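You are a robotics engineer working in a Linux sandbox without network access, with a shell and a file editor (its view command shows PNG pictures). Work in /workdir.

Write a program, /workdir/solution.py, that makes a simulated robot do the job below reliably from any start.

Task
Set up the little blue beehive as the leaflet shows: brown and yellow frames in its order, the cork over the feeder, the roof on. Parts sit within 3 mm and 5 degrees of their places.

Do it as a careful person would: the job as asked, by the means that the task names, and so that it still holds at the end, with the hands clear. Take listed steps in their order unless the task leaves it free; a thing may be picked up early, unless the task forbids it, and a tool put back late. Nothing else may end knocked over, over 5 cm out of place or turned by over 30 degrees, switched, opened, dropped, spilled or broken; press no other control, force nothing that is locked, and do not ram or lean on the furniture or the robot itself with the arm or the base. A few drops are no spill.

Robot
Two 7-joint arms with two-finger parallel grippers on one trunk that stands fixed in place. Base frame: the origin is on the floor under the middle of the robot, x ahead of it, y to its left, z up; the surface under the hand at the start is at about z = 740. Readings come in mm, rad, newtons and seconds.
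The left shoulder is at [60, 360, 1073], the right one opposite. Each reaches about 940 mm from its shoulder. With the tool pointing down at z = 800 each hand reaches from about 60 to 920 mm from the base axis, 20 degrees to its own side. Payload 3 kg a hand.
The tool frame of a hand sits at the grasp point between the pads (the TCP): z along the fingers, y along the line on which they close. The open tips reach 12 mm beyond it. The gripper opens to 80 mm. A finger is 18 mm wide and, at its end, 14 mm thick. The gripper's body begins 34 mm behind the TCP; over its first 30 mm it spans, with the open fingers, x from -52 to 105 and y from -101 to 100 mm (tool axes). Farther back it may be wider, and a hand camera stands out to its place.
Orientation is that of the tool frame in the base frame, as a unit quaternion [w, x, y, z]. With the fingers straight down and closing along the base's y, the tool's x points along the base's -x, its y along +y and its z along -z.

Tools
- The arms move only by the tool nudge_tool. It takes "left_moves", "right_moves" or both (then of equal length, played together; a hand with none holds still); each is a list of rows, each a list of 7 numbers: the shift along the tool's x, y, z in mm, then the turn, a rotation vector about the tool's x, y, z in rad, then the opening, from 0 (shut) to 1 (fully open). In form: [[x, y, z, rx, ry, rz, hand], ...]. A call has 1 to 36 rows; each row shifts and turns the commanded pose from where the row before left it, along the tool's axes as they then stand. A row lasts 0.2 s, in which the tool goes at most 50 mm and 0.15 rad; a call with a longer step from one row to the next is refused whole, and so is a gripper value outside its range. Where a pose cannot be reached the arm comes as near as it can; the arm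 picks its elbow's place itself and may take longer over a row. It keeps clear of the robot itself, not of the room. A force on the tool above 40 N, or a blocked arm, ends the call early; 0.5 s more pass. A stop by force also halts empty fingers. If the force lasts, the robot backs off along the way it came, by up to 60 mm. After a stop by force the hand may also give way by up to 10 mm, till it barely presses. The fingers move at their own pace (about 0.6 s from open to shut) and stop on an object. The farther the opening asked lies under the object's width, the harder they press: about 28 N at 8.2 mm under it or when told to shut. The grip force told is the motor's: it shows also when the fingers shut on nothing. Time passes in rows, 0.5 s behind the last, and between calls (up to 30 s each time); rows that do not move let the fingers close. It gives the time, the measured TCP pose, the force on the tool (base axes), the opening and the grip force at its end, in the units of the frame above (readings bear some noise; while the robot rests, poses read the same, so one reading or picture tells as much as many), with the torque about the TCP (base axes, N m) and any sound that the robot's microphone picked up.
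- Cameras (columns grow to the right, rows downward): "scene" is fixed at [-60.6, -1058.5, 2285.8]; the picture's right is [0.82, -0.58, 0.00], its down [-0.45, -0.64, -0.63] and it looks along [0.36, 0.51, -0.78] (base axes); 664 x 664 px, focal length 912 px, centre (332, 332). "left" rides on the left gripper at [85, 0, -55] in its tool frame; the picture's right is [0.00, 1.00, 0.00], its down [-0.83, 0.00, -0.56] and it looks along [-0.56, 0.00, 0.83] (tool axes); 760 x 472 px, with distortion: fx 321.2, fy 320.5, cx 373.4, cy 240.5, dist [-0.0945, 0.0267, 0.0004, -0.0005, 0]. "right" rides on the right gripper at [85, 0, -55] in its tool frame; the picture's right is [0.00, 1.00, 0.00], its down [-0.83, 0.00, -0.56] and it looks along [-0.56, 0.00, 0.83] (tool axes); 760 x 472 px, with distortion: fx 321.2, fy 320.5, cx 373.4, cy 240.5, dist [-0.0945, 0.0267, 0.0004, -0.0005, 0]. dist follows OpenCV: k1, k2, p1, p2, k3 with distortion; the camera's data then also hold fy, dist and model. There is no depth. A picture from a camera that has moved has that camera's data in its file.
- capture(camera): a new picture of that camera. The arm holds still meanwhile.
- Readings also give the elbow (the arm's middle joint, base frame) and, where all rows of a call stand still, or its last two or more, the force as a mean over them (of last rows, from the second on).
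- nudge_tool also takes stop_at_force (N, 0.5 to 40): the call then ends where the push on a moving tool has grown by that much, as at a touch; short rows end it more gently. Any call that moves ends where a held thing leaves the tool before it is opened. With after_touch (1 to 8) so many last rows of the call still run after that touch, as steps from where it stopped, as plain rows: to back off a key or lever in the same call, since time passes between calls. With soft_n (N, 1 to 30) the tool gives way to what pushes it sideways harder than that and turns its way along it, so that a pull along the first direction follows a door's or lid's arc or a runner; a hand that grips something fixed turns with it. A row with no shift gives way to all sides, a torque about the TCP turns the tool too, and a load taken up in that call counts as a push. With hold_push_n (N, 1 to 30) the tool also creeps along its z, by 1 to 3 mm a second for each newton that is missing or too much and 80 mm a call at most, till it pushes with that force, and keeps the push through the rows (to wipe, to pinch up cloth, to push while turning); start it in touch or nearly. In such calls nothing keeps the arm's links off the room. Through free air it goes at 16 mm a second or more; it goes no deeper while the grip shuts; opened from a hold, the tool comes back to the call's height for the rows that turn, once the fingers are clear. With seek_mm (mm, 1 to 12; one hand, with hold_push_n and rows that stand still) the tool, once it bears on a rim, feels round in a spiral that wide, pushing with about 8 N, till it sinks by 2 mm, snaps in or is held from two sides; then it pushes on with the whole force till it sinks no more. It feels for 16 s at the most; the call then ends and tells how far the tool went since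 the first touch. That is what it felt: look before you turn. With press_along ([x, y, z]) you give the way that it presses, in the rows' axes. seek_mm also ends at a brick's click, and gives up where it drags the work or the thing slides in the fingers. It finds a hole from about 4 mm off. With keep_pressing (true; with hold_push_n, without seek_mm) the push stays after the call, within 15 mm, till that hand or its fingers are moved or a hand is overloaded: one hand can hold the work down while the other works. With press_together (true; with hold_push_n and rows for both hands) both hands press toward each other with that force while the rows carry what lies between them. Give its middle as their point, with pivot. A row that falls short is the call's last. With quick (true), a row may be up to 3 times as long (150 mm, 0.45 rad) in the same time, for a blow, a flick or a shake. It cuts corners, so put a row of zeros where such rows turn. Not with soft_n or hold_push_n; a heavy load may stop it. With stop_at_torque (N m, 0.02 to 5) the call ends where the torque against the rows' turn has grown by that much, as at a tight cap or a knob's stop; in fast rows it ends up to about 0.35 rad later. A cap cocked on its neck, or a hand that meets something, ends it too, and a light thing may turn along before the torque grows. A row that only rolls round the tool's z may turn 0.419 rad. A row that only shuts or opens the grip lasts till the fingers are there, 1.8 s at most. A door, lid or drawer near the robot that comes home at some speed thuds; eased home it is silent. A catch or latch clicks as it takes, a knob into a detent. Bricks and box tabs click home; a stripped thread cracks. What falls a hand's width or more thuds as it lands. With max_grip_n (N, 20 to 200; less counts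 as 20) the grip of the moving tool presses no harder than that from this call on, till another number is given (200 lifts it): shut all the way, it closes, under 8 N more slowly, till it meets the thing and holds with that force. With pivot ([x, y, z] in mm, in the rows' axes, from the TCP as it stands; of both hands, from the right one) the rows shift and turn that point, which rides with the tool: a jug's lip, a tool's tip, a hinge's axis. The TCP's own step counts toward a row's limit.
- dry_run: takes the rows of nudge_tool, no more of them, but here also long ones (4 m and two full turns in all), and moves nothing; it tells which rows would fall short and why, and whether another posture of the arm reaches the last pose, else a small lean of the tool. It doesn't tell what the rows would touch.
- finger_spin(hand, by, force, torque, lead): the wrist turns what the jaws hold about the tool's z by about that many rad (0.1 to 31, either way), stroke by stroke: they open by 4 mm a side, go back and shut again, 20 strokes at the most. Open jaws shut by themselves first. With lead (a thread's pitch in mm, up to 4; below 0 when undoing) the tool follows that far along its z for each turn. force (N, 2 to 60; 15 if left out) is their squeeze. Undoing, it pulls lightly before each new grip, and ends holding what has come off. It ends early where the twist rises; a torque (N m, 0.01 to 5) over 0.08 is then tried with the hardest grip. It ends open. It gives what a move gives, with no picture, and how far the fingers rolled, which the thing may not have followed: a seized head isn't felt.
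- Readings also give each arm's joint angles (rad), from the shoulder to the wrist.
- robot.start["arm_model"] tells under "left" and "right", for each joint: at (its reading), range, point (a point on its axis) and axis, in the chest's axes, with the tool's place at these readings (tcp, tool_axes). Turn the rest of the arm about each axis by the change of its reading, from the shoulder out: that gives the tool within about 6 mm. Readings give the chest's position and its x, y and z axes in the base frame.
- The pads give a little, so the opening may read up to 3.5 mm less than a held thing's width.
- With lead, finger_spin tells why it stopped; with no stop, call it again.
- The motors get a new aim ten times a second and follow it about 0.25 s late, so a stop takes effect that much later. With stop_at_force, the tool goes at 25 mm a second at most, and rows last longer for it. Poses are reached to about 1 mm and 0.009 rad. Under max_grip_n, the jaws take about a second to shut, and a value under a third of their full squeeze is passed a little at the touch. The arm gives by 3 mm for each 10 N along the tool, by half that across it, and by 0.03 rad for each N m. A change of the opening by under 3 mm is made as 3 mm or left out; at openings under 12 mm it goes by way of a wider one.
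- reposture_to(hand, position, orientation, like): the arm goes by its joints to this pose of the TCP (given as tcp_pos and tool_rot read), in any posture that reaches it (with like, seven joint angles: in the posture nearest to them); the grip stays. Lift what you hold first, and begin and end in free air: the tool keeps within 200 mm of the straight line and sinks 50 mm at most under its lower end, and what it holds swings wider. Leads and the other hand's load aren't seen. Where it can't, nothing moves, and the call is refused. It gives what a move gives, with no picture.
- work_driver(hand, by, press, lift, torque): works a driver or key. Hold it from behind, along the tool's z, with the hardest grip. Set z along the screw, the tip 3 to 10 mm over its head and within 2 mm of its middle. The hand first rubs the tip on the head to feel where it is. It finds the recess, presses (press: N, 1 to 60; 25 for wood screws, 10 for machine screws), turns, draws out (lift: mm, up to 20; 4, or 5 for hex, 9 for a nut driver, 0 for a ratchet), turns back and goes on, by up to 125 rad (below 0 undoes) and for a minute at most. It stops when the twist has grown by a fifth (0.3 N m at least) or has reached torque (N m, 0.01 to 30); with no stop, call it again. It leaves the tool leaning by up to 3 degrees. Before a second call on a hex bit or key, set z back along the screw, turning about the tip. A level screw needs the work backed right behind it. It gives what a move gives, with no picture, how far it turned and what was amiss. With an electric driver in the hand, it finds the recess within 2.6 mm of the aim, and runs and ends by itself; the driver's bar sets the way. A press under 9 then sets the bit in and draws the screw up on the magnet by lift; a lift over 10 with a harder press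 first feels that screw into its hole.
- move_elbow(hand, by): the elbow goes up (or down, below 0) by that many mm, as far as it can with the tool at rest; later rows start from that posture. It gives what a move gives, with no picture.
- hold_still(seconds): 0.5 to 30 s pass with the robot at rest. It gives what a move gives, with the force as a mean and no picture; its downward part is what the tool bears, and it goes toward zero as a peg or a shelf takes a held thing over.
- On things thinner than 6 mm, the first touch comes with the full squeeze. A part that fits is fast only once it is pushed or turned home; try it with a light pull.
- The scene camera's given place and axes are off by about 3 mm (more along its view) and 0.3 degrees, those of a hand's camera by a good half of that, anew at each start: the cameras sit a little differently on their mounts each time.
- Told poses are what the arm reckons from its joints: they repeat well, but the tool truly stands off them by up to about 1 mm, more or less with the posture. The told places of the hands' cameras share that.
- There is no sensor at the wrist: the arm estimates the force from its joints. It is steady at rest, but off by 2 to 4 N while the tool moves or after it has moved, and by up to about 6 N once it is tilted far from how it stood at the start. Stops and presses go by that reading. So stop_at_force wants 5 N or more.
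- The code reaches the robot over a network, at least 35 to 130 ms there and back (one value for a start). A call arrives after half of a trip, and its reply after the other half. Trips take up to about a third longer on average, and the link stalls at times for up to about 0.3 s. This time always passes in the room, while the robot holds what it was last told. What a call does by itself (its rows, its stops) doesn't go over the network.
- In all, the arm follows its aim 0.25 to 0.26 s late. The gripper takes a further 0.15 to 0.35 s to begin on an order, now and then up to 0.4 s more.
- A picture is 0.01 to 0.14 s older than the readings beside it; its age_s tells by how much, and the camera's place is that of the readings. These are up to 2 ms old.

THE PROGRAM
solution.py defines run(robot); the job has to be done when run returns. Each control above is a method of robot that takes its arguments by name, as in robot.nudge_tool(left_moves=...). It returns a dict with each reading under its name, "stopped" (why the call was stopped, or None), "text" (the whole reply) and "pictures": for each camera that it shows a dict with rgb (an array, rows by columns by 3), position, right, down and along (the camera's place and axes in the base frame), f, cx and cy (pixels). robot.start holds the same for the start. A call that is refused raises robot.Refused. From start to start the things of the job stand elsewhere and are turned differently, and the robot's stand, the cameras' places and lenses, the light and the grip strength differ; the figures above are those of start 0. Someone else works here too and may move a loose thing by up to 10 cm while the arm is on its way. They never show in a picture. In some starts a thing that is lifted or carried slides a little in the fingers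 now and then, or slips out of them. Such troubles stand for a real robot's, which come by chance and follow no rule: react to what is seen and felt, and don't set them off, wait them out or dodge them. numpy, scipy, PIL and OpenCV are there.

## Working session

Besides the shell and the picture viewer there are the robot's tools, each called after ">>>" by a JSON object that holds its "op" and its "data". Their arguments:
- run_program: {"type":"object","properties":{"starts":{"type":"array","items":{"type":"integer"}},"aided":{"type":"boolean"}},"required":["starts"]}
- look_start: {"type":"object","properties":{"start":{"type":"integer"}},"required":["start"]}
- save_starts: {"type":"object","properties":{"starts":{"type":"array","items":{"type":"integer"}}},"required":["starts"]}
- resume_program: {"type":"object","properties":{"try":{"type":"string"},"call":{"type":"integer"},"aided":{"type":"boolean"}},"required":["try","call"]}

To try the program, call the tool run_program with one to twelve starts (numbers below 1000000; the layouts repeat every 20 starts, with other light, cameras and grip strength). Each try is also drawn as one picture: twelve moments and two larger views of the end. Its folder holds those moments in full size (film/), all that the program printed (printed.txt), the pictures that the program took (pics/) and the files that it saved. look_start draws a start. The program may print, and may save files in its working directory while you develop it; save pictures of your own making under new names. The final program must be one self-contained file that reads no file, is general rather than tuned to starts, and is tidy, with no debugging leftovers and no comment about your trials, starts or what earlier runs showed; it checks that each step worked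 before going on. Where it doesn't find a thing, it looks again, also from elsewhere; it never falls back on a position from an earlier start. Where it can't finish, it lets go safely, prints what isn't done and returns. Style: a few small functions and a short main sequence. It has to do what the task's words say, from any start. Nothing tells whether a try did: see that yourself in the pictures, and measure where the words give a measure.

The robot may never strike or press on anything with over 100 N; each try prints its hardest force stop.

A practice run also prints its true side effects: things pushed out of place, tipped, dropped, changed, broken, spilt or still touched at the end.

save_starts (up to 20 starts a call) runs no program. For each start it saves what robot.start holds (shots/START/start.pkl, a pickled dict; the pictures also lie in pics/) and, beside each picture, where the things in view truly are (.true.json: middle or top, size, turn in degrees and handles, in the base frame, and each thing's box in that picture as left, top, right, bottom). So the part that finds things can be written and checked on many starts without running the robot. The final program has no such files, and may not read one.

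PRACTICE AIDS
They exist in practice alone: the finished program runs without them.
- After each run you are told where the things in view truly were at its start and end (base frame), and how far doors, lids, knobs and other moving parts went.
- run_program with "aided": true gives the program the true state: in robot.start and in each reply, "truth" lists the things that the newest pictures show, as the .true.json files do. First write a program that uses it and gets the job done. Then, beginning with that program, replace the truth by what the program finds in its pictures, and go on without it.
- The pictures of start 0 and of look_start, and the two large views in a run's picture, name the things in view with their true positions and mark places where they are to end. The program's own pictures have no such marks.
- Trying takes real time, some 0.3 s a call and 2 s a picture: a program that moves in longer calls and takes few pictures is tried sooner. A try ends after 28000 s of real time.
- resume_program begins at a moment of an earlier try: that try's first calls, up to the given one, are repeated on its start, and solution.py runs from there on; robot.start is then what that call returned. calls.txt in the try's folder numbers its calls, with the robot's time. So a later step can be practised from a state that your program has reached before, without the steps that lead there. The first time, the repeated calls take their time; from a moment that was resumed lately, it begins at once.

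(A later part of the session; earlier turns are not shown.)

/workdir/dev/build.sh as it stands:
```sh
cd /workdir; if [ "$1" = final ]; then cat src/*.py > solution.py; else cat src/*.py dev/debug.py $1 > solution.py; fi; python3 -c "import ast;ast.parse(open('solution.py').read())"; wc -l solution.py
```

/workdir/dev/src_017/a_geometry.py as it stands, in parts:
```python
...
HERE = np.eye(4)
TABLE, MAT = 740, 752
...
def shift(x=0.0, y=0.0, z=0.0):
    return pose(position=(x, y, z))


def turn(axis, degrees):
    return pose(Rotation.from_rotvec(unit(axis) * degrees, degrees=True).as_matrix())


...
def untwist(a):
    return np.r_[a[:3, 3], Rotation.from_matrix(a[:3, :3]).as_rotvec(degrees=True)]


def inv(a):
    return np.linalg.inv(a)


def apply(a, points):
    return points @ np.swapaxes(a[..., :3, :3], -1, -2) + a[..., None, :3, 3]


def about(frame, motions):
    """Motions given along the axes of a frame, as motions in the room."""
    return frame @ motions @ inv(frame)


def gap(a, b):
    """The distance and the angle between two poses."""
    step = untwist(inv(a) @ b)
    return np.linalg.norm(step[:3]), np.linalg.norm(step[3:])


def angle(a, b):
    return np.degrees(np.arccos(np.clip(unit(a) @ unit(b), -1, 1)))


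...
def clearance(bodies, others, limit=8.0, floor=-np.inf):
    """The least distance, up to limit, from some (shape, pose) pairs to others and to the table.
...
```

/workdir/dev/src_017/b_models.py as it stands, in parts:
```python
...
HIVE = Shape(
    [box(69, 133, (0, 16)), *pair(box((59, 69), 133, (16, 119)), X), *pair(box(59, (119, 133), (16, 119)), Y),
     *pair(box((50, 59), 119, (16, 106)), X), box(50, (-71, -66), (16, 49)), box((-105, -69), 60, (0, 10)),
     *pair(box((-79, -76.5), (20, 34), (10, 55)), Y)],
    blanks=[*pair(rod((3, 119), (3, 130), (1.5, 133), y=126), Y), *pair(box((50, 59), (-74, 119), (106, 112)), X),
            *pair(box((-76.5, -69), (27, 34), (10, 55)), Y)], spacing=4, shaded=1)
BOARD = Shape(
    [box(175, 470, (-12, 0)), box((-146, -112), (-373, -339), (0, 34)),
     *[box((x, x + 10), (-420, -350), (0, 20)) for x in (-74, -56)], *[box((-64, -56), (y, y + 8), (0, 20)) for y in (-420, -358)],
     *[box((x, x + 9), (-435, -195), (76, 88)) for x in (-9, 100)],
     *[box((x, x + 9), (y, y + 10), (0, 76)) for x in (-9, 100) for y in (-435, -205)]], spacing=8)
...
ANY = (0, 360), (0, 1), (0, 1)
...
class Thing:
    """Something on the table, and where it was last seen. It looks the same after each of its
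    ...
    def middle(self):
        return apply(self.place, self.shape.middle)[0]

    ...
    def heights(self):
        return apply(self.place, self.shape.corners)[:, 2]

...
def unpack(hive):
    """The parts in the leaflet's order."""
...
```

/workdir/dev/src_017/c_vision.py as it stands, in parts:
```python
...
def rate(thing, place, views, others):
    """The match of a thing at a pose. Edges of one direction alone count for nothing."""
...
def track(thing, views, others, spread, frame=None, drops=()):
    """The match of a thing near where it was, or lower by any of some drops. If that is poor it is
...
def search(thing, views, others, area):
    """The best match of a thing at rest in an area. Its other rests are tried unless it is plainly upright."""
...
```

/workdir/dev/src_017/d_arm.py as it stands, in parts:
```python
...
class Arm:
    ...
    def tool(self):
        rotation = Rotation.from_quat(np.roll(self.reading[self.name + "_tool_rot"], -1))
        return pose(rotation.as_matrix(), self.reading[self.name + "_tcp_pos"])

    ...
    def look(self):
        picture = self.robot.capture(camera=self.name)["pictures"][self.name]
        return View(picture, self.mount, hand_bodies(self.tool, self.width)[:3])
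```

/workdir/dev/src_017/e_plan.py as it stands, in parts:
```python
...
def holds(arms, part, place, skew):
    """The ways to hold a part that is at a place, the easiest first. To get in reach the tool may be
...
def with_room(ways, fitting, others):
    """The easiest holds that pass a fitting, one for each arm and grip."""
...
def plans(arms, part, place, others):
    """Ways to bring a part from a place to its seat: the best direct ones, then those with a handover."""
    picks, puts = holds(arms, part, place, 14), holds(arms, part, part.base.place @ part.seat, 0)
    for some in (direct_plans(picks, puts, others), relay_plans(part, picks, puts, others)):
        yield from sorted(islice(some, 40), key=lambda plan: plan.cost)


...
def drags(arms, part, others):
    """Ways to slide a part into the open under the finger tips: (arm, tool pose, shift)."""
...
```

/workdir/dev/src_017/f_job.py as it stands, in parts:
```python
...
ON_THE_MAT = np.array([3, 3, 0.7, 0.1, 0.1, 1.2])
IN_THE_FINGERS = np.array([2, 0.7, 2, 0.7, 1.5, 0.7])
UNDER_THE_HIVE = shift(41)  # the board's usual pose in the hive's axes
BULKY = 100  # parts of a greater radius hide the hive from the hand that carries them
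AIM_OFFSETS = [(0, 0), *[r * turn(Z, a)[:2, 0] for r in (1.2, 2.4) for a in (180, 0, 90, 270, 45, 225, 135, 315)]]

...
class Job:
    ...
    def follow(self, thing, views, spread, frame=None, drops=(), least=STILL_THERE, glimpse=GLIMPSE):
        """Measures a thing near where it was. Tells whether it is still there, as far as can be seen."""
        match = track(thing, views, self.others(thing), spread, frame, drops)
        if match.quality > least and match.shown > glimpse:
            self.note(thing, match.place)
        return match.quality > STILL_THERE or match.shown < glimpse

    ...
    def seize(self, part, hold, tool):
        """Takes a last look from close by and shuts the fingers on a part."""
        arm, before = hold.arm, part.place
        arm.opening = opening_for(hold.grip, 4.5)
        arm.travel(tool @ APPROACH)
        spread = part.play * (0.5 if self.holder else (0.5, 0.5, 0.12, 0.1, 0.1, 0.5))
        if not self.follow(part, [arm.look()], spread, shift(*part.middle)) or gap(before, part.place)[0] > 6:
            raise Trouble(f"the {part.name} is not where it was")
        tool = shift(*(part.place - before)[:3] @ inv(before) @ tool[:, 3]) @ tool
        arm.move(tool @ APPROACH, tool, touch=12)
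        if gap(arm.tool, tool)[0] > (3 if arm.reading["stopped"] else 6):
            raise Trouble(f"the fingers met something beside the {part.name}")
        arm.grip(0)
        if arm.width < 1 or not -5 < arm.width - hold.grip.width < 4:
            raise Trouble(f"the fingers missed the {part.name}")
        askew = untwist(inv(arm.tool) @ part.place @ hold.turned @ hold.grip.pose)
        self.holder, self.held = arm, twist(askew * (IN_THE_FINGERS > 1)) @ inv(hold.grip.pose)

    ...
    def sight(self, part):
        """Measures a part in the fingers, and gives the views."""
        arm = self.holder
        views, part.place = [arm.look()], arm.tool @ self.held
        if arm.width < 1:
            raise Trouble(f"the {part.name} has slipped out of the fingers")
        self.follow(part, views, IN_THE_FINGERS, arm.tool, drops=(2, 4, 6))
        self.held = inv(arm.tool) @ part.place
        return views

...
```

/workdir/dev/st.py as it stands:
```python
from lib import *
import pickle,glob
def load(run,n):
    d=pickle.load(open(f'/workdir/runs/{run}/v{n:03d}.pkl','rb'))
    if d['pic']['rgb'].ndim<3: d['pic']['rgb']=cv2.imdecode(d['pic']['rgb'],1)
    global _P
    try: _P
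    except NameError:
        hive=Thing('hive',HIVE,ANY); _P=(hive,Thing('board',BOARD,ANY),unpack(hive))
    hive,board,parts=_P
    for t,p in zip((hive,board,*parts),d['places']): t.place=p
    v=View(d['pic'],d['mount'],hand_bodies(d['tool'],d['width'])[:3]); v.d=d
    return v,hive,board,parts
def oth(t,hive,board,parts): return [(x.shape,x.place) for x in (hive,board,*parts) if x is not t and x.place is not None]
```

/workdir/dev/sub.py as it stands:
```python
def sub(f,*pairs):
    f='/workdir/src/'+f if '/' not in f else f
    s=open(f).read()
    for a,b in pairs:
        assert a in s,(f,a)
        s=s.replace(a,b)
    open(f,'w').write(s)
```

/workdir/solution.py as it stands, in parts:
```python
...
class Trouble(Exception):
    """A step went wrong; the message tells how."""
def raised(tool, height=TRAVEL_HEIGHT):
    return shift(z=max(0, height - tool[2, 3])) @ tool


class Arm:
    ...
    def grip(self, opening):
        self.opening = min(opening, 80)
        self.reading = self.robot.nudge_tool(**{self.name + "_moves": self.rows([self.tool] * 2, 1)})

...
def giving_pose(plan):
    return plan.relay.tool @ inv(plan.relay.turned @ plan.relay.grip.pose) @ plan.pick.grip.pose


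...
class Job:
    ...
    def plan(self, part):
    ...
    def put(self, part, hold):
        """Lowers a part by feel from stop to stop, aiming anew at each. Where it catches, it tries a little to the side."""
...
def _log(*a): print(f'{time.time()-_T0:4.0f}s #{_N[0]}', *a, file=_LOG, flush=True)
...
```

View /tmp/t.jpg

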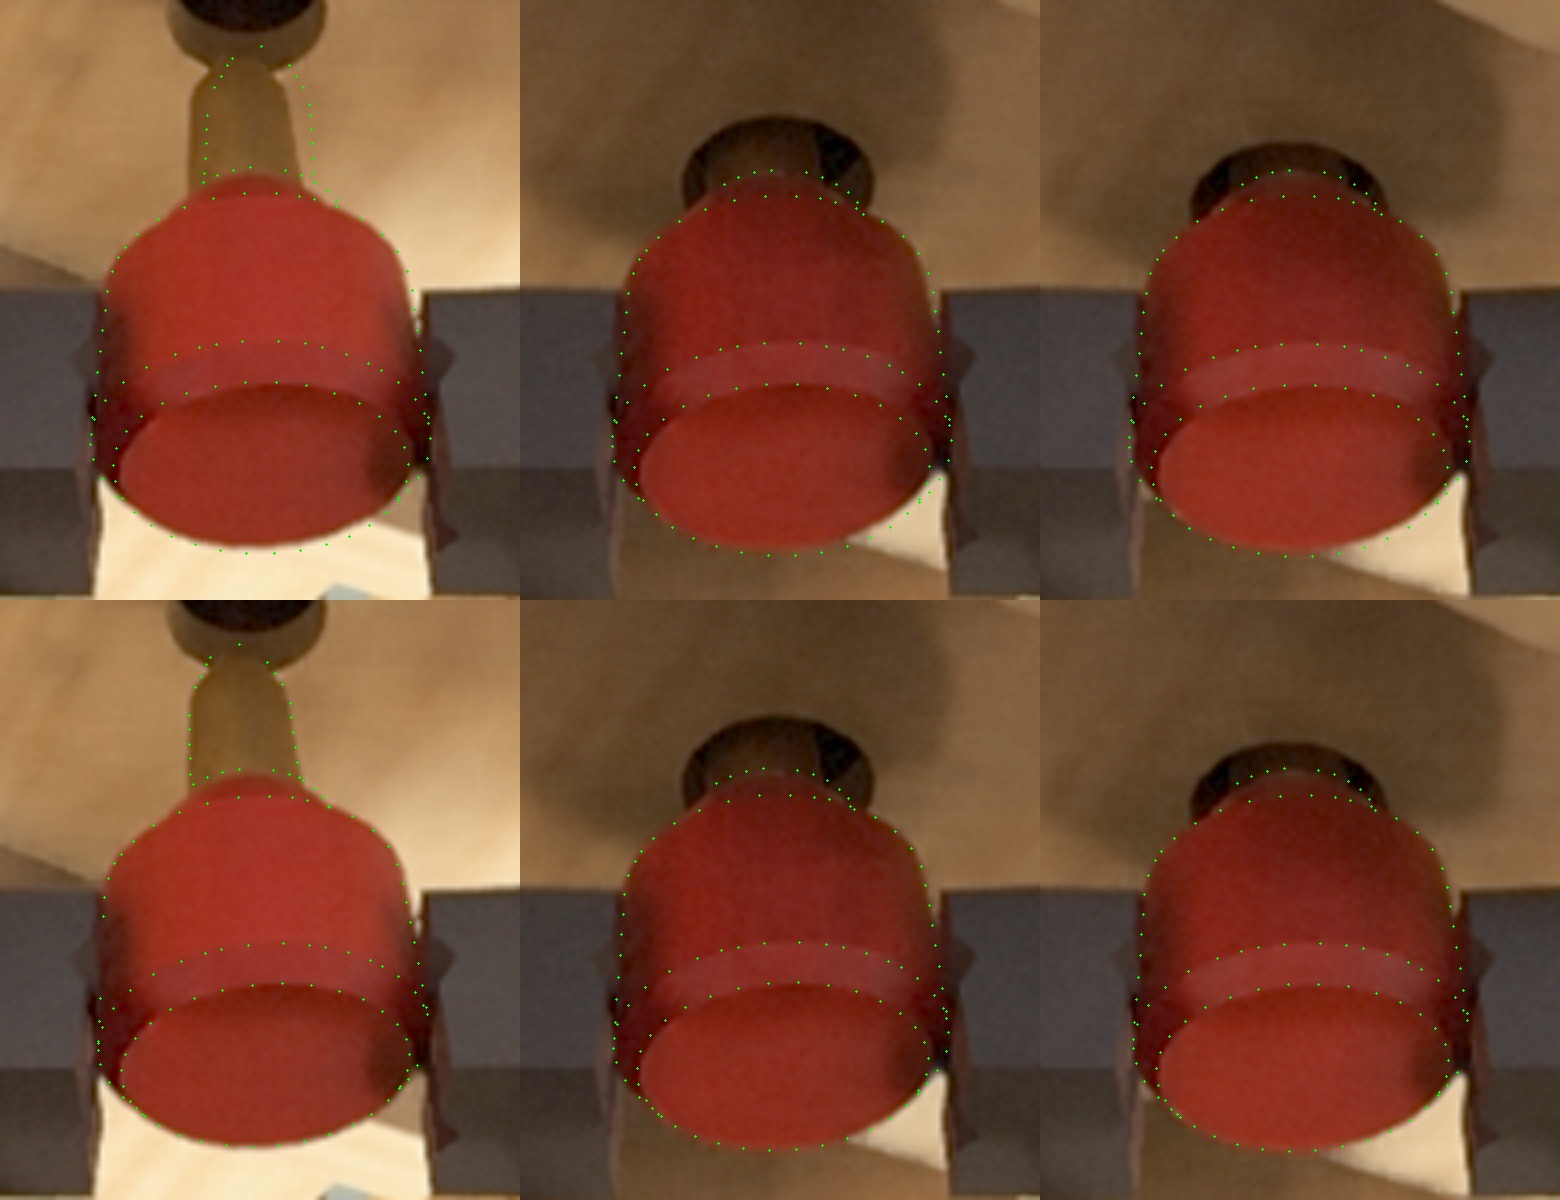

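```bash
cd /workdir/dev; export OMP_NUM_THREADS=1; cat > t21.py <<'E'
from st import *
import re
np.set_printoptions(suppress=True,precision=1,linewidth=200)
for d in sorted(glob.glob('/workdir/runs/01[467]_start*')):
    run=d.split('/')[-1]; L=open(d+'/log.txt').read().split('\n'); out=[]
    for i,l in enumerate(L):
        m=re.search(r'v(\d+) follow (cork|queen cell plug) ',l)
        if m and 'SEIZED' in L[i-1]:
            n=int(m[1]); k=10 if m[2]=='cork' else 11
            try: d2=pickle.load(open(f'{d}/v{n+1:03d}.pkl','rb'))
            except Exception: continue
            v,hive,board,parts=load(run,n); t=parts[k]; o=oth(t,hive,board,parts); tool=v.d['tool']; t.place=d2['places'][k+2]
            if t.place is None or np.linalg.norm(t.middle-tool[:3,3])>40: continue
            q0=rate(t,t.place,[v],o).quality
            m=track(t,[v],o,IN_THE_FINGERS*(1,1,1,3,2,1),tool,(2,4,6)); e=untwist(about(inv(tool),m.place@inv(t.place)))
            out.append(f'{"cp"[k-10]}{n} {q0:.2f}>{m.quality:.2f} '+(str(e[:5]) if abs(e).max()>.3 else '.'))
    print(run[1:3],run[9:],' | '.join(out))
E
time python3 t21.py
```

```text
14 10 c98 0.47>0.47 . | p106 0.19>0.33 [-0.3 -0.2  0.3 -0.6 -3.2]
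14 11 c96 0.40>0.42 . | p104 0.36>0.36 .
14 12 
14 16 c109 0.53>0.54 . | p117 0.36>0.36 .
14 17 c107 0.38>0.40 . | p115 0.22>0.35 [ 0.4  0.3 -0.5 -1.7  0.4]
14 18 c107 0.37>0.38 . | p115 0.40>0.40 .
14 19 c125 0.53>0.53 . | p143 0.29>0.39 [ 0.4 -0.  -0.3  1.7 -1. ] | p152 0.39>0.39 . | p161 0.42>0.44 . | p170 0.34>0.37 . | p179 0.46>0.46 . | p188 0.40>0.43 . | p197 0.44>0.44 . | p206 0.41>0.44 . | p215 0.44>0.44 .
14 2 c120 0.55>0.55 . | p128 0.23>0.35 [-0.5 -0.7  0.4 -2.8 -0. ]
14 8 c119 0.36>0.45 [-0.4 -0.2 -0.3 -0.5  2.6] | p127 0.16>0.37 [-0.2 -0.3  0.4  2.2 -2.1]
14 9 c106 0.45>0.46 . | p116 0.05>0.05 . | p118 0.37>0.38 .
16 20 c112 0.43>0.44 . | p120 0.42>0.42 .
16 21 c100 0.52>0.52 . | p108 0.32>0.35 .
16 22 c120 0.45>0.45 . | p128 0.43>0.43 .
16 23 c118 0.39>0.40 . | p132 0.17>0.19 . | p134 0.43>0.42 .
16 24 c110 0.42>0.42 .
16 25 c112 0.43>0.43 . | p120 0.30>0.31 .
16 26 
16 27 c106 0.35>0.36 . | p114 0.37>0.37 .
16 32 c128 0.44>0.44 . | p136 0.43>0.43 .
16 39 c132 0.56>0.56 . | p140 0.33>0.34 .
17 40 c107 0.48>0.48 . | p115 0.43>0.43 .
17 41 c120 0.39>0.40 . | p128 0.37>0.37 .
17 42 c98 0.49>0.49 . | p106 0.41>0.42 .
17 43 c156 0.37>0.37 . | p170 0.16>0.16 . | p172 0.22>0.35 [-1.3  0.3  1.   3.   1.2]
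17 44 c98 0.48>0.48 . | p106 0.34>0.35 .
17 45 c104 0.45>0.45 . | p112 0.35>0.35 .
17 46 c110 0.43>0.43 . | p118 0.35>0.36 .
17 47 c100 0.40>0.40 . | p108 0.34>0.34 .
17 48 c131 0.55>0.56 . | p139 0.37>0.40 .
17 49 c98 0.38>0.38 . | p106 0.34>0.34 .
real	0m17.477s
user	0m17.037s
sys	0m0.478s
```

```bash
cd /workdir/dev; export OMP_NUM_THREADS=1; python3 - <<'E'
from sub import sub
sub('f_job.py',
('''        spread = part.play * (0.5 if self.holder else (0.5, 0.5, 0.12, 0.1, 0.1, 0.5))
        if not self.follow(part, [arm.look()], spread, shift(*part.middle)) or gap(before, part.place)[0] > 6:
''','''        views, spreads = [arm.look()], [part.play / 2] if self.holder else [part.play * LYING_STILL, part.play / 2]
        if not any(self.follow(part, views, s, shift(*part.middle)) for s in spreads) or gap(before, part.place)[0] > 6:
'''),
('''IN_THE_FINGERS = np.array([2, 0.7, 2, 0.7, 1.5, 0.7])
''','''IN_THE_FINGERS = np.array([2, 0.7, 2, 0.7, 1.5, 0.7])
ROUND_IN_THE_FINGERS = np.array([2, 0.7, 2, 2, 3, 0.7])
LYING_STILL = np.array([0.5, 0.5, 0.12, 0.1, 0.1, 0.5])  # as shares of a part's play
'''),
('''self.follow(part, views, IN_THE_FINGERS, arm.tool, drops=(2, 4, 6))''',
 '''self.follow(part, views, ROUND_IN_THE_FINGERS if part.round else IN_THE_FINGERS, arm.tool, drops=(2, 4, 6))'''))
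E
cat lib.py | head -8
cat > tlay.py <<'E'
"planner on shuffled start layouts"
from st import *
import time
from multiprocessing import Pool
np.set_printoptions(suppress=True,precision=0,linewidth=200)
class R: start=pickle.load(open('/workdir/shots/0/start.pkl','rb'))
arms=Arm(R,'left'),Arm(R,'right')
FILES=sorted(glob.glob('/workdir/runs/01[467]_start*/places.pkl'))
hive=Thing('hive',HIVE,ANY); board=Thing('board',BOARD,ANY); parts=unpack(hive)
def layout(seed):
    rng=np.random.default_rng(seed); f=FILES[rng.integers(len(FILES))]
    for t,p in zip((hive,board,*parts),pickle.load(open(f,'rb'))): t.place=p
    k=[0,1,8,8,10,11,9,12][seed%8]; t=parts[k]; o=oth(t,hive,board,parts); base=t.place
    while True:
        rest=t.rests[rng.choice([0,1,1,3,4]) if k==8 else rng.choice([0,0,1]) if k==11 else 0]
        if k==8 and rest is t.rests[0] or k==8 and (rest==HERE).all(): rest=turn(Y,90)
        t.place=base; c=t.middle[:2]+rng.uniform(-100,100,2)
        t.place=turn(Z,rng.uniform(0,360) if k!=12 else rng.uniform(-30,30))@rest@shift(*-t.shape.middle)
        t.place=shift(*c,0)@t.place
        on=(abs(apply(inv(board.place)@t.place,t.shape.corners)[:,:2])<(175,470)).all(1)
        t.place=shift(z=(MAT if on.any() else TABLE)-t.heights.min())@t.place
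        if on.any() and not on.all() and k<9: continue
        if clearance([(t.shape,shift(z=6)@t.place)],o,8)>5.5: break
    for p in parts[:k]: p.place=p.base.place@p.seat
    return f,t,oth(t,hive,board,parts)
def one(seed):
    f,t,o=layout(seed); t0=time.time(); p=next(plans(arms,t,t.place,o),None)
    if p: return seed,t.name,'plan',round(p.cost),round(time.time()-t0)
    if with_room(holds(arms,t,t.place,14),fit_to_pick,o): r='free'
    else: r='drag' if next(drags(arms,t,o),None) else 'STUCK'
    return seed,t.name,r,apply(inv(hive.place),t.middle)[0],t.middle,round(angle(t.place[:3,2],Z)),round(time.time()-t0)
if __name__=='__main__':
    with Pool(2) as p: res=p.map(one,eval(sys.argv[1]),1)
    for r in res:
        if r[2]!='plan': print(*r)
    for n in {r[1] for r in res}:
        c=[r[3] for r in res if r[1]==n and r[2]=='plan']; print(n,len(c),'of',sum(r[1]==n for r in res),'cost pct',np.percentile(c,[50,90,100]))
E
time timeout 570 python3 tlay.py "range(320)"
```

```text
import sys,glob,pickle,json
sys.path.insert(0,'/workdir/dev')
for f in sorted(glob.glob('/workdir/src/*.py')): exec(compile(open(f).read(),f,'exec'),globals())
from mont import mont
np.set_printoptions(suppress=True,precision=2,linewidth=160)
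def overlay(view,items,size=640,others=(),pad=1.25,gamma=.75,focus=None):
    px=[view.project(apply(p,view.edges_of(s,p,others)[0])) for s,p in items]
    allp=np.vstack(px) if focus is None else view.project(focus)
7 roof drag [206. 376.  31.] [960. 387. 783.] 0 3
41 feeder lid drag [ -13. -207.   12.] [ 642. -198.  764.] 0 10
42 entrance gate STUCK [-257.  198.   -5.] [1011. -188.  746.] 78 9
47 roof drag [-176. -313.   31.] [932. 322. 783.] 0 3
51 entrance gate drag [ -32. -165.   11.] [ 622. -154.  763.] 90 14
55 roof drag [201. 265.  31.] [955. 276. 783.] 0 3
65 feeder lid free [ -34. -283.   12.] [ 670. -373.  764.] 0 1
84 cork drag [  20. -397.   12.] [ 676. -388.  764.] 0 11
87 roof drag [183. 254.  31.] [938. 264. 783.] 0 3
89 feeder lid drag [ -44. -226.   12.] [ 611. -216.  764.] 0 11
97 feeder lid free [ -49. -244.   12.] [ 656. -234.  764.] 0 1
103 roof drag [199. 241.  31.] [904. 202. 783.] 0 3
106 entrance gate drag [  -2. -267.    6.] [ 704. -306.  758.] 78 15
113 feeder lid drag [ -65. -192.   12.] [ 690. -181.  764.] 0 9
119 roof drag [173. 384.  31.] [927. 395. 783.] 0 3
121 feeder lid drag [ -38. -233.   12.] [ 717. -223.  764.] 0 9
137 feeder lid free [ -31. -268.   12.] [ 674. -209.  764.] 0 1
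145 feeder lid drag [ -20. -232.   12.] [ 634. -221.  764.] 0 11
147 entrance gate free [  -8. -308.   20.] [ 647. -348.  772.] 90 1
175 roof drag [168. 375.  31.] [925. 384. 783.] 0 3
180 cork drag [  19. -360.   12.] [ 773. -350.  764.] 0 13
201 feeder lid drag [ -20. -287.   12.] [ 735. -277.  764.] 0 8
225 feeder lid drag [ -30. -215.   12.] [ 625. -205.  764.] 0 11
233 feeder lid free [155. 358.  12.] [ 598. -347.  764.] 0 1
250 entrance gate drag [  -8. -291.    7.] [ 646. -280.  758.] 78 18
251 entrance gate STUCK [-240.  306.   -5.] [ 994. -297.  746.] 78 10
267 entrance gate free [ -14. -296.    6.] [ 641. -185.  758.] 78 2
273 feeder lid free [ -44. -281.   12.] [ 661. -271.  764.] 0 1
289 feeder lid drag [ -24. -209.   12.] [ 632. -200.  764.] 0 10
feeder 40 of 40 cost pct [ 0.  2. 18.]
queen cell plug 40 of 40 cost pct [ 1. 19. 26.]
crown board 40 of 40 cost pct [1. 2. 3.]
entrance gate 73 of 80 cost pct [16. 20. 26.]
feeder lid 27 of 40 cost pct [ 0.  3. 17.]
roof 33 of 40 cost pct [ 3. 13. 17.]
cork 38 of 40 cost pct [0. 0. 3.]
real	3m37.062s
user	7m5.567s
sys	0m0.213s
```

```bash
cd /workdir/dev; cat > tmoved.py <<'E'
"which things were moved by someone else (survey place vs place at first lift)"
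from st import *
import re
np.set_printoptions(suppress=True,precision=0,linewidth=200)
hive=Thing('hive',HIVE,ANY); board=Thing('board',BOARD,ANY); parts=unpack(hive)
for d in sorted(glob.glob('/workdir/runs/01[1-9]_start*')+glob.glob('/workdir/runs/02*_start*')):
    try: P=pickle.load(open(d+'/places.pkl','rb')); log=open(d+'/log.txt').read()
    except Exception: continue
    out=[]
    for k in (0,1,8,9,10,11,12):
        t=parts[k]; t.place=P[k+2]; seq=[t.middle]
        for l in log.split('\n'):
            m=re.search(r'LOCATE '+t.name+r'  q\S+ \[([^\]]*)\]',l)
            if m: seq.append(np.array(m[1].split(),float))
            if len(seq)>1 and 'SEIZED' in l: break
        for a,b in zip(seq,seq[1:]):
            if np.linalg.norm(a-b)>15: out.append(f'{t.name} {a}->{(b-a)[:2]}')
    if out: print(d.split('/')[-1],'; '.join(out))
E
python3 tmoved.py
```

```text
011_start6 feeder [ 684. -236.  789.]->[-46. -26.]; entrance gate [ 696. -343.  763.]->[-42.  25.]
011_start7 feeder lid [ 467. -153.  754.]->[-50.  64.]
012_start1 entrance gate [ 614. -196.  757.]->[-55. -36.]
012_start15 entrance gate [ 680. -136.  756.]->[-55. -15.]
012_start3 queen cell plug [ 543. -400.  760.]->[-15.  13.]
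012_start4 crown board [556. 376. 765.]->[-64. -15.]
012_start6 entrance gate [ 696. -343.  762.]->[-66.  38.]
014_start12 feeder [ 565. -162.  804.]->[ 1. 32.]
014_start2 roof [882. 331. 782.]->[-97.  12.]
014_start9 queen cell plug [ 493. -362.  763.]->[-56.  16.]
016_start20 feeder [ 526. -324.  784.]->[-25.  49.]
016_start21 entrance gate [ 615. -195.  756.]->[-73. -43.]
016_start23 queen cell plug [ 541. -390.  776.]->[-14.   3.]
016_start24 queen cell plug [ 586. -328.  775.]->[ 47. -21.]
016_start39 feeder [ 560. -186.  790.]->[-8. 30.]
017_start41 entrance gate [ 615. -196.  756.]->[-73. -42.]
017_start43 queen cell plug [ 542. -398.  766.]->[-15.  11.]
017_start46 entrance gate [ 696. -343.  763.]->[-73.  42.]
017_start48 feeder [ 579. -199.  776.]->[-63.  37.]
```

```bash
cd /workdir/dev; cat > inject.py <<'E'


# ---- development: open the fingers on the way with some frames, to practise the recovery
_DROP = {}
_lift0 = Job.lift
def _lift(job, part, pick):
    _lift0(job, part, pick)
    k, arm, rng = job.parts.index(part), pick.arm, _DROP['rng']
    if k in _DROP['parts'] and _DROP.get('plan'):
        _DROP['parts'].remove(k); plan = _DROP['plan']
        rows = arm.rows([raised(giving_pose(plan) if plan.relay else plan.put.tool)], 40); total = len(rows)
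        n = int(rng.uniform(-0.1, 0.95) * total); n = max(n - 1, 0); rows = rows[:n + 2]; wide = min(80, arm.width + 12)
        rows += arm.rows([arm.tool] * 2, 1)
        for r in rows[n:]: r[6] = wide / 80
        arm.reading = arm.robot.nudge_tool(**{arm.name + '_moves': rows}); arm.grip(0)
        _log('DROPPED', part.name, n, total, arm.tool[:3, 3], apply(inv(job.hive.place), arm.tool[:3, 3])[0])
        raise Trouble('let go on purpose')
Job.lift = _lift
_plan0 = Job.plan
def _plan(s, t):
    p = _plan0(s, t)
    if not _DROP:
        rng = _DROP['rng'] = np.random.default_rng(int(abs(s.arms[0].robot.start['left_tcp_pos'][0] * 1000)) + int(s.arms[0].robot.start['pictures']['left']['rgb'].sum()))
        _DROP['parts'] = {*rng.choice(range(2, 8), 3, replace=False).tolist()}
        _log('WILL DROP', _DROP['parts'])
    _DROP['plan'] = p
    return p
Job.plan = _plan
_install0 = Job.install
def _install(s, t):
    if _DROP and not _DROP['parts']: raise Trouble('practice over')
    _DROP and _DROP.update(t0=time.time())
    _install0(s, t)
Job.install = _install
_locate0 = Job.locate
def _limited(s, t, setbacks):
    if time.time() - _DROP.get('t0', time.time()) > 2400: return False
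    return _locate0(s, t, setbacks)
Job.locate = _limited
E
sh build.sh dev/inject.py
```

```text
1443 solution.py
```

>>> {"op": "run_program", "data": {"starts": [0,1,2,4,6,7,10,13], "aided": true}}

```text
start 0: the program ran to its end; ended at 1212 s after 455 calls; force stops 0; side effects: none; picture: runs/018_start0/film.png
truly, at the start (base frame, mm): yellow foundation frame middle [795.0, -425.0, 803.0], turned -90.0 degrees; brown comb frame middle [795.0, -305.0, 803.0], turned -90.0 degrees; yellow foundation frame middle [795.0, -465.0, 803.0], turned -90.0 degrees; brown comb frame middle [795.0, -345.0, 803.0], turned -90.0 degrees; brown comb frame middle [795.0, -385.0, 803.0], turned -90.0 degrees; yellow foundation frame middle [795.0, -505.0, 803.0], turned -90.0 degrees; hive feeder middle [526.0, -324.0, 783.0], turned -101.0 degrees; feeder lid middle [551.0, -568.0, 760.0], turned 162.0 degrees; entrance gate middle [683.0, -442.0, 773.0], turned 15.0 degrees; crown board middle [594.0, 313.0, 767.0], turned 127.0 degrees; queen cell plug middle [550.0, -490.0, 763.0], turned 83.0 degrees; cork bung middle [532.0, -420.0, 752.0], turned 65.0 degrees; hive roof middle [832.0, 230.0, 784.0], turned -90.0 degrees; hive body middle [687.0, -90.0, 818.0], turned -90.0 degrees
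truly, at the end (base frame, mm): yellow foundation frame middle [795.0, -425.0, 803.0], turned -90.0 degrees; brown comb frame middle [704.0, -20.0, 823.0], turned -91.0 degrees; yellow foundation frame middle [795.0, -465.0, 803.0], turned -90.0 degrees; brown comb frame middle [704.0, -82.0, 823.0], turned -91.0 degrees; brown comb frame middle [809.0, -250.0, 760.0], turned -128.0 degrees; yellow foundation frame middle [795.0, -505.0, 803.0], turned -90.0 degrees; hive feeder middle [704.0, -183.0, 805.0], turned -91.0 degrees; feeder lid middle [704.0, -182.0, 849.0], turned -91.0 degrees; entrance gate middle [683.0, -442.0, 773.0], turned 15.0 degrees; crown board middle [594.0, 313.0, 767.0], turned 127.0 degrees; queen cell plug middle [550.0, -490.0, 763.0], turned 83.0 degrees; cork bung middle [532.0, -420.0, 752.0], turned 65.0 degrees; hive roof middle [832.0, 230.0, 784.0], turned -90.0 degrees
truly, parts that move: yellow gift box left front ear turns from 90 (shut) to 0 (open) degrees: -0 at the start, -0 to -0 on the way, -0 at the end; yellow gift box front wall turns from 90 (shut) to 0 (open) degrees: -0 at the start, -0 to -0 on the way, -0 at the end
Setback: let go on purpose.
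Setback: let go on purpose.
Setback: no hand can get at the brown frame.
Setback: no hand can get at the brown frame.
Setback: no hand can get at the brown frame.
Setback: no hand can get at the brown frame.
Setback: no hand can get at the brown frame.
Setback: no hand can get at the brown frame.
Stopped: the brown frame could not be put in its place. Not done: brown frame, yellow frame, yellow frame, yellow frame, entrance gate, crown board, cork, queen cell plug, roof.

start 1: the program ran to its end; ended at 1706 s after 594 calls; force stops 0; side effects: none; picture: runs/018_start1/film.png
truly, at the start (base frame, mm): yellow foundation frame middle [745.0, -325.0, 803.0], turned -90.0 degrees; brown comb frame middle [745.0, -205.0, 803.0], turned -90.0 degrees; yellow foundation frame middle [745.0, -365.0, 803.0], turned -90.0 degrees; brown comb frame middle [745.0, -245.0, 803.0], turned -90.0 degrees; brown comb frame middle [745.0, -285.0, 803.0], turned -90.0 degrees; yellow foundation frame middle [745.0, -405.0, 803.0], turned -90.0 degrees; hive feeder middle [541.0, -234.0, 789.0], turned -177.0 degrees; feeder lid middle [491.0, -6.0, 753.0], turned -178.0 degrees; entrance gate middle [614.0, -195.0, 757.0], turned 13.0 degrees; crown board middle [517.0, 352.0, 767.0], turned 57.0 degrees; queen cell plug middle [513.0, -355.0, 763.0], turned -175.0 degrees; cork bung middle [565.0, -415.0, 764.0], turned -90.0 degrees; hive roof middle [764.0, 390.0, 784.0], turned -90.0 degrees; hive body middle [637.0, 10.0, 818.0], turned -90.0 degrees; hive parts board middle [695.0, 10.0, 793.0], turned -90.0 degrees
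truly, at the end (base frame, mm): yellow foundation frame middle [655.0, 111.0, 823.0], turned -90.0 degrees; brown comb frame middle [655.0, 80.0, 823.0], turned -90.0 degrees; yellow foundation frame middle [673.0, 47.0, 878.0], turned -158.0 degrees; brown comb frame middle [654.0, 18.0, 823.0], turned -90.0 degrees; brown comb frame middle [654.0, -13.0, 823.0], turned -90.0 degrees; yellow foundation frame middle [745.0, -405.0, 803.0], turned -90.0 degrees; hive feeder middle [655.0, -83.0, 805.0], turned 90.0 degrees; feeder lid middle [655.0, -83.0, 849.0], turned -89.0 degrees; entrance gate middle [614.0, -195.0, 757.0], turned 13.0 degrees; crown board middle [517.0, 352.0, 767.0], turned 57.0 degrees; queen cell plug middle [513.0, -355.0, 763.0], turned -175.0 degrees; cork bung middle [565.0, -415.0, 764.0], turned -90.0 degrees; hive roof middle [764.0, 390.0, 784.0], turned -90.0 degrees
Setback: let go on purpose.
Setback: the brown frame is not where it was.
Setback: let go on purpose.
Setback: the yellow frame is not where it was.
Setback: the yellow frame is not where it was.
Setback: the yellow frame is not where it was.
Setback: the yellow frame is not where it was.
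Setback: the yellow frame did not come up with the fingers.
Setback: the yellow frame is not where it was.
Setback: the yellow frame is not where it was.
Setback: the yellow frame is not where it was.
Setback: the yellow frame is not where it was.
Stopped: the yellow frame could not be put in its place. Not done: yellow frame, yellow frame, entrance gate, crown board, cork, queen cell plug, roof.

start 2: the program ran to its end; ended at 823 s after 321 calls; force stops 0; side effects: none; picture: runs/018_start2/film.png
truly, at the start (base frame, mm): yellow foundation frame middle [845.0, -325.0, 803.0], turned -90.0 degrees; brown comb frame middle [845.0, -205.0, 803.0], turned -90.0 degrees; yellow foundation frame middle [845.0, -365.0, 803.0], turned -90.0 degrees; brown comb frame middle [845.0, -245.0, 803.0], turned -90.0 degrees; brown comb frame middle [845.0, -285.0, 803.0], turned -90.0 degrees; yellow foundation frame middle [845.0, -405.0, 803.0], turned -90.0 degrees; hive feeder middle [639.0, -220.0, 789.0], turned -180.0 degrees; feeder lid middle [567.0, -122.0, 753.0], turned 106.0 degrees; entrance gate middle [552.0, -227.0, 745.0], turned -133.0 degrees; crown board middle [633.0, 316.0, 767.0], turned -120.0 degrees; queen cell plug middle [583.0, -428.0, 763.0], turned -76.0 degrees; cork bung middle [680.0, -423.0, 764.0], turned -16.0 degrees; hive roof middle [882.0, 330.0, 784.0], turned -90.0 degrees; hive body middle [737.0, 10.0, 818.0], turned -90.0 degrees
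truly, at the end (base frame, mm): yellow foundation frame middle [845.0, -325.0, 803.0], turned -90.0 degrees; brown comb frame middle [753.0, 55.0, 776.0], turned -1.0 degrees; yellow foundation frame middle [845.0, -365.0, 803.0], turned -90.0 degrees; brown comb frame middle [845.0, -245.0, 803.0], turned -90.0 degrees; brown comb frame middle [845.0, -285.0, 803.0], turned -90.0 degrees; yellow foundation frame middle [845.0, -405.0, 803.0], turned -90.0 degrees; hive feeder middle [755.0, -83.0, 805.0], turned 90.0 degrees; feeder lid middle [754.0, -84.0, 849.0], turned 90.0 degrees; entrance gate middle [552.0, -227.0, 745.0], turned -133.0 degrees; crown board middle [633.0, 316.0, 767.0], turned -120.0 degrees; queen cell plug middle [583.0, -428.0, 763.0], turned -76.0 degrees; cork bung middle [680.0, -423.0, 764.0], turned -16.0 degrees; hive roof middle [882.0, 330.0, 784.0], turned -90.0 degrees
Setback: let go on purpose.
Setback: no hand can get at the brown frame.
Setback: no hand can get at the brown frame.
Setback: no hand can get at the brown frame.
Setback: no hand can get at the brown frame.
Setback: no hand can get at the brown frame.
Setback: no hand can get at the brown frame.
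Setback: no hand can get at the brown frame.
Setback: no hand can get at the brown frame.
Setback: no hand can get at the brown frame.
Stopped: the brown frame could not be put in its place. Not done: brown frame, brown frame, brown frame, yellow frame, yellow frame, yellow frame, entrance gate, crown board, cork, queen cell plug, roof.

start 4: the program ran to its end; ended at 1013 s after 416 calls; force stops 0; side effects: none; picture: runs/018_start4/film.png
truly, at the start (base frame, mm): yellow foundation frame middle [795.0, -275.0, 803.0], turned -90.0 degrees; brown comb frame middle [795.0, -155.0, 803.0], turned -90.0 degrees; yellow foundation frame middle [795.0, -315.0, 803.0], turned -90.0 degrees; brown comb frame middle [795.0, -195.0, 803.0], turned -90.0 degrees; brown comb frame middle [795.0, -235.0, 803.0], turned -90.0 degrees; yellow foundation frame middle [795.0, -355.0, 803.0], turned -90.0 degrees; hive feeder middle [642.0, -114.0, 789.0], turned 88.0 degrees; feeder lid middle [578.0, -200.0, 765.0], turned 112.0 degrees; entrance gate middle [585.0, -461.0, 745.0], turned 13.0 degrees; crown board middle [556.0, 377.0, 765.0], turned -96.0 degrees; queen cell plug middle [586.0, -328.0, 775.0], turned -113.0 degrees; cork bung middle [523.0, -341.0, 752.0], turned -160.0 degrees; hive roof middle [832.0, 380.0, 784.0], turned -90.0 degrees; hive body middle [687.0, 60.0, 818.0], turned -90.0 degrees; hive parts board middle [745.0, 60.0, 793.0], turned -90.0 degrees; yellow gift box left front ear middle [493.0, 168.0, 631.0], turned to -0.0 degrees (shut 90.0, open 0.0)
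truly, at the end (base frame, mm): yellow foundation frame middle [706.0, 160.0, 823.0], turned -89.0 degrees; brown comb frame middle [707.0, 129.0, 823.0], turned -90.0 degrees; yellow foundation frame middle [707.0, 98.0, 823.0], turned 90.0 degrees; brown comb frame middle [708.0, 67.0, 823.0], turned -90.0 degrees; brown comb frame middle [708.0, 36.0, 823.0], turned 90.0 degrees; yellow foundation frame middle [795.0, -355.0, 803.0], turned -90.0 degrees; hive feeder middle [708.0, -35.0, 805.0], turned 90.0 degrees; feeder lid middle [709.0, -36.0, 849.0], turned 90.0 degrees; entrance gate middle [585.0, -461.0, 745.0], turned 13.0 degrees; crown board middle [556.0, 377.0, 765.0], turned -96.0 degrees; queen cell plug middle [586.0, -328.0, 775.0], turned -113.0 degrees; cork bung middle [523.0, -341.0, 752.0], turned -160.0 degrees; hive roof middle [832.0, 380.0, 784.0], turned -90.0 degrees
truly, parts that move: yellow gift box left front ear turns from 90 (shut) to 0 (open) degrees: -0 at the start, -0 to -0 on the way, -0 at the end
Setback: let go on purpose.
Setback: let go on purpose.
Setback: the yellow frame does not go in.
Setback: let go on purpose.
Stopped: practice over. Not done: yellow frame, entrance gate, crown board, cork, queen cell plug, roof.

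start 6: the program ran to its end; ended at 886 s after 316 calls; force stops 0; side effects: none; picture: runs/018_start6/film.png
truly, at the start (base frame, mm): yellow foundation frame middle [795.0, -375.0, 803.0], turned -90.0 degrees; brown comb frame middle [795.0, -255.0, 803.0], turned -90.0 degrees; yellow foundation frame middle [795.0, -415.0, 803.0], turned -90.0 degrees; brown comb frame middle [795.0, -295.0, 803.0], turned -90.0 degrees; brown comb frame middle [795.0, -335.0, 803.0], turned -90.0 degrees; yellow foundation frame middle [795.0, -455.0, 803.0], turned -90.0 degrees; hive feeder middle [683.0, -236.0, 789.0], turned 4.0 degrees; feeder lid middle [549.0, -320.0, 761.0], turned 110.0 degrees; entrance gate middle [695.0, -343.0, 763.0], turned -63.0 degrees; crown board middle [589.0, 219.0, 767.0], turned -14.0 degrees; queen cell plug middle [526.0, -388.0, 763.0], turned 138.0 degrees; cork bung middle [599.0, -441.0, 764.0], turned 167.0 degrees; hive roof middle [832.0, 280.0, 784.0], turned -90.0 degrees; hive body middle [687.0, -40.0, 818.0], turned -90.0 degrees
truly, at the end (base frame, mm): yellow foundation frame middle [704.0, 61.0, 823.0], turned -90.0 degrees; brown comb frame middle [705.0, 29.0, 823.0], turned -90.0 degrees; yellow foundation frame middle [795.0, -415.0, 803.0], turned -90.0 degrees; brown comb frame middle [705.0, -33.0, 823.0], turned -90.0 degrees; brown comb frame middle [704.0, -64.0, 823.0], turned 90.0 degrees; yellow foundation frame middle [795.0, -455.0, 803.0], turned -90.0 degrees; feeder lid middle [705.0, -135.0, 849.0], turned 90.0 degrees; entrance gate middle [695.0, -343.0, 763.0], turned -63.0 degrees; crown board middle [589.0, 219.0, 767.0], turned -14.0 degrees; queen cell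 plug middle [526.0, -388.0, 763.0], turned 138.0 degrees; cork bung middle [599.0, -441.0, 764.0], turned 167.0 degrees; hive roof middle [832.0, 280.0, 784.0], turned -90.0 degrees
Setback: let go on purpose.
Setback: let go on purpose.
Setback: let go on purpose.
Stopped: practice over. Not done: yellow frame, yellow frame, entrance gate, crown board, cork, queen cell plug, roof.

start 7: the program ran to its end; ended at 1343 s after 512 calls; force stops 0; side effects: none; picture: runs/018_start7/film.png
truly, at the start (base frame, mm): yellow foundation frame middle [745.0, -225.0, 803.0], turned -90.0 degrees; brown comb frame middle [745.0, -105.0, 803.0], turned -90.0 degrees; yellow foundation frame middle [745.0, -265.0, 803.0], turned -90.0 degrees; brown comb frame middle [745.0, -145.0, 803.0], turned -90.0 degrees; brown comb frame middle [745.0, -185.0, 803.0], turned -90.0 degrees; yellow foundation frame middle [745.0, -305.0, 803.0], turned -90.0 degrees; hive feeder middle [629.0, -116.0, 789.0], turned 150.0 degrees; feeder lid middle [467.0, -153.0, 753.0], turned -83.0 degrees; entrance gate middle [624.0, -275.0, 797.0], turned -90.0 degrees; crown board middle [517.0, 415.0, 767.0], turned -95.0 degrees; queen cell plug middle [496.0, -319.0, 763.0], turned -133.0 degrees; cork bung middle [559.0, -297.0, 764.0], turned -25.0 degrees; hive roof middle [782.0, 430.0, 784.0], turned -90.0 degrees; hive body middle [637.0, 110.0, 818.0], turned -90.0 degrees; hive parts board middle [695.0, 110.0, 793.0], turned -90.0 degrees
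truly, at the end (base frame, mm): yellow foundation frame middle [754.0, -57.0, 768.0], turned -51.0 degrees; brown comb frame middle [654.0, 179.0, 823.0], turned -90.0 degrees; yellow foundation frame middle [745.0, -265.0, 803.0], turned -90.0 degrees; brown comb frame middle [654.0, 118.0, 823.0], turned -90.0 degrees; brown comb frame middle [654.0, 87.0, 823.0], turned -90.0 degrees; yellow foundation frame middle [745.0, -305.0, 803.0], turned -90.0 degrees; hive feeder middle [653.0, 17.0, 805.0], turned 90.0 degrees; feeder lid middle [654.0, 16.0, 849.0], turned -90.0 degrees; entrance gate middle [624.0, -275.0, 797.0], turned -90.0 degrees; crown board middle [517.0, 415.0, 767.0], turned -95.0 degrees; queen cell plug middle [496.0, -319.0, 763.0], turned -133.0 degrees; cork bung middle [559.0, -297.0, 764.0], turned -25.0 degrees; hive roof middle [782.0, 430.0, 784.0], turned -90.0 degrees
Setback: let go on purpose.
Setback: let go on purpose.
Setback: let go on purpose.
Setback: no hand can get at the yellow frame.
Setback: no hand can get at the yellow frame.
Setback: no hand can get at the yellow frame.
Setback: no hand can get at the yellow frame.
Setback: no hand can get at the yellow frame.
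Stopped: the yellow frame could not be put in its place. Not done: yellow frame, yellow frame, yellow frame, entrance gate, crown board, cork, queen cell plug, roof.

start 10: the program ran to its end; ended at 1034 s after 360 calls; force stops 0; side effects: none; picture: runs/018_start10/film.png
truly, at the start (base frame, mm): yellow foundation frame middle [845.0, -375.0, 803.0], turned -90.0 degrees; brown comb frame middle [845.0, -255.0, 803.0], turned -90.0 degrees; yellow foundation frame middle [845.0, -415.0, 803.0], turned -90.0 degrees; brown comb frame middle [845.0, -295.0, 803.0], turned -90.0 degrees; brown comb frame middle [845.0, -335.0, 803.0], turned -90.0 degrees; yellow foundation frame middle [845.0, -455.0, 803.0], turned -90.0 degrees; hive feeder middle [696.0, -240.0, 789.0], turned -90.0 degrees; feeder lid middle [623.0, -319.0, 765.0], turned 116.0 degrees; entrance gate middle [613.0, -181.0, 753.0], turned 66.0 degrees; crown board middle [592.0, 235.0, 765.0], turned -170.0 degrees; queen cell plug middle [595.0, -418.0, 763.0], turned 22.0 degrees; cork bung middle [632.0, -487.0, 764.0], turned -79.0 degrees; hive roof middle [868.0, 333.0, 784.0], turned 97.0 degrees; hive body middle [737.0, -40.0, 818.0], turned -90.0 degrees
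truly, at the end (base frame, mm): yellow foundation frame middle [755.0, 60.0, 823.0], turned -90.0 degrees; brown comb frame middle [755.0, 30.0, 823.0], turned 90.0 degrees; yellow foundation frame middle [756.0, -1.0, 823.0], turned 90.0 degrees; brown comb frame middle [755.0, -32.0, 823.0], turned -90.0 degrees; brown comb frame middle [755.0, -64.0, 823.0], turned -90.0 degrees; yellow foundation frame middle [845.0, -455.0, 803.0], turned -90.0 degrees; hive feeder middle [755.0, -135.0, 805.0], turned -90.0 degrees; feeder lid middle [756.0, -136.0, 849.0], turned 90.0 degrees; entrance gate middle [613.0, -181.0, 753.0], turned 66.0 degrees; crown board middle [592.0, 235.0, 765.0], turned -170.0 degrees; queen cell plug middle [595.0, -418.0, 763.0], turned 22.0 degrees; cork bung middle [632.0, -487.0, 764.0], turned -79.0 degrees; hive roof middle [868.0, 333.0, 784.0], turned 97.0 degrees
Setback: let go on purpose.
Setback: let go on purpose.
Setback: let go on purpose.
Stopped: practice over. Not done: yellow frame, entrance gate, crown board, cork, queen cell plug, roof.

start 13: the program ran to its end; ended at 1165 s after 421 calls; force stops 0; side effects: none; picture: runs/018_start13/film.png
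truly, at the start (base frame, mm): yellow foundation frame middle [795.0, -225.0, 803.0], turned -90.0 degrees; brown comb frame middle [795.0, -105.0, 803.0], turned -90.0 degrees; yellow foundation frame middle [795.0, -265.0, 803.0], turned -90.0 degrees; brown comb frame middle [795.0, -145.0, 803.0], turned -90.0 degrees; brown comb frame middle [795.0, -185.0, 803.0], turned -90.0 degrees; yellow foundation frame middle [795.0, -305.0, 803.0], turned -90.0 degrees; hive feeder middle [525.0, -50.0, 783.0], turned -99.0 degrees; feeder lid middle [645.0, -170.0, 765.0], turned -90.0 degrees; entrance gate middle [629.0, -348.0, 757.0], turned -71.0 degrees; crown board middle [578.0, 426.0, 767.0], turned -115.0 degrees; queen cell plug middle [554.0, -322.0, 763.0], turned -6.0 degrees; cork bung middle [540.0, -249.0, 752.0], turned 161.0 degrees; hive roof middle [832.0, 430.0, 784.0], turned -90.0 degrees; hive body middle [687.0, 110.0, 818.0], turned -90.0 degrees; hive parts board middle [745.0, 110.0, 793.0], turned -90.0 degrees
truly, at the end (base frame, mm): yellow foundation frame middle [706.0, 210.0, 823.0], turned -90.0 degrees; brown comb frame middle [706.0, 180.0, 823.0], turned -90.0 degrees; yellow foundation frame middle [705.0, 148.0, 823.0], turned -90.0 degrees; brown comb frame middle [705.0, 117.0, 823.0], turned -90.0 degrees; brown comb frame middle [705.0, 87.0, 823.0], turned -90.0 degrees; yellow foundation frame middle [706.0, 55.0, 823.0], turned -90.0 degrees; hive feeder middle [704.0, 15.0, 805.0], turned -89.0 degrees; feeder lid middle [705.0, 14.0, 849.0], turned 91.0 degrees; entrance gate middle [629.0, -348.0, 757.0], turned -71.0 degrees; crown board middle [578.0, 426.0, 767.0], turned -115.0 degrees; queen cell plug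 middle [554.0, -322.0, 763.0], turned -6.0 degrees; cork bung middle [540.0, -249.0, 752.0], turned 161.0 degrees; hive roof middle [832.0, 430.0, 784.0], turned -90.0 degrees
Setback: let go on purpose.
Setback: let go on purpose.
Setback: the right arm stopped short (stopped in row 6 (right hand): the held thing left the tool; the commanded pose is now the measured one).
Setback: let go on purpose.
Stopped: practice over. Not done: entrance gate, crown board, cork, queen cell plug, roof.
```

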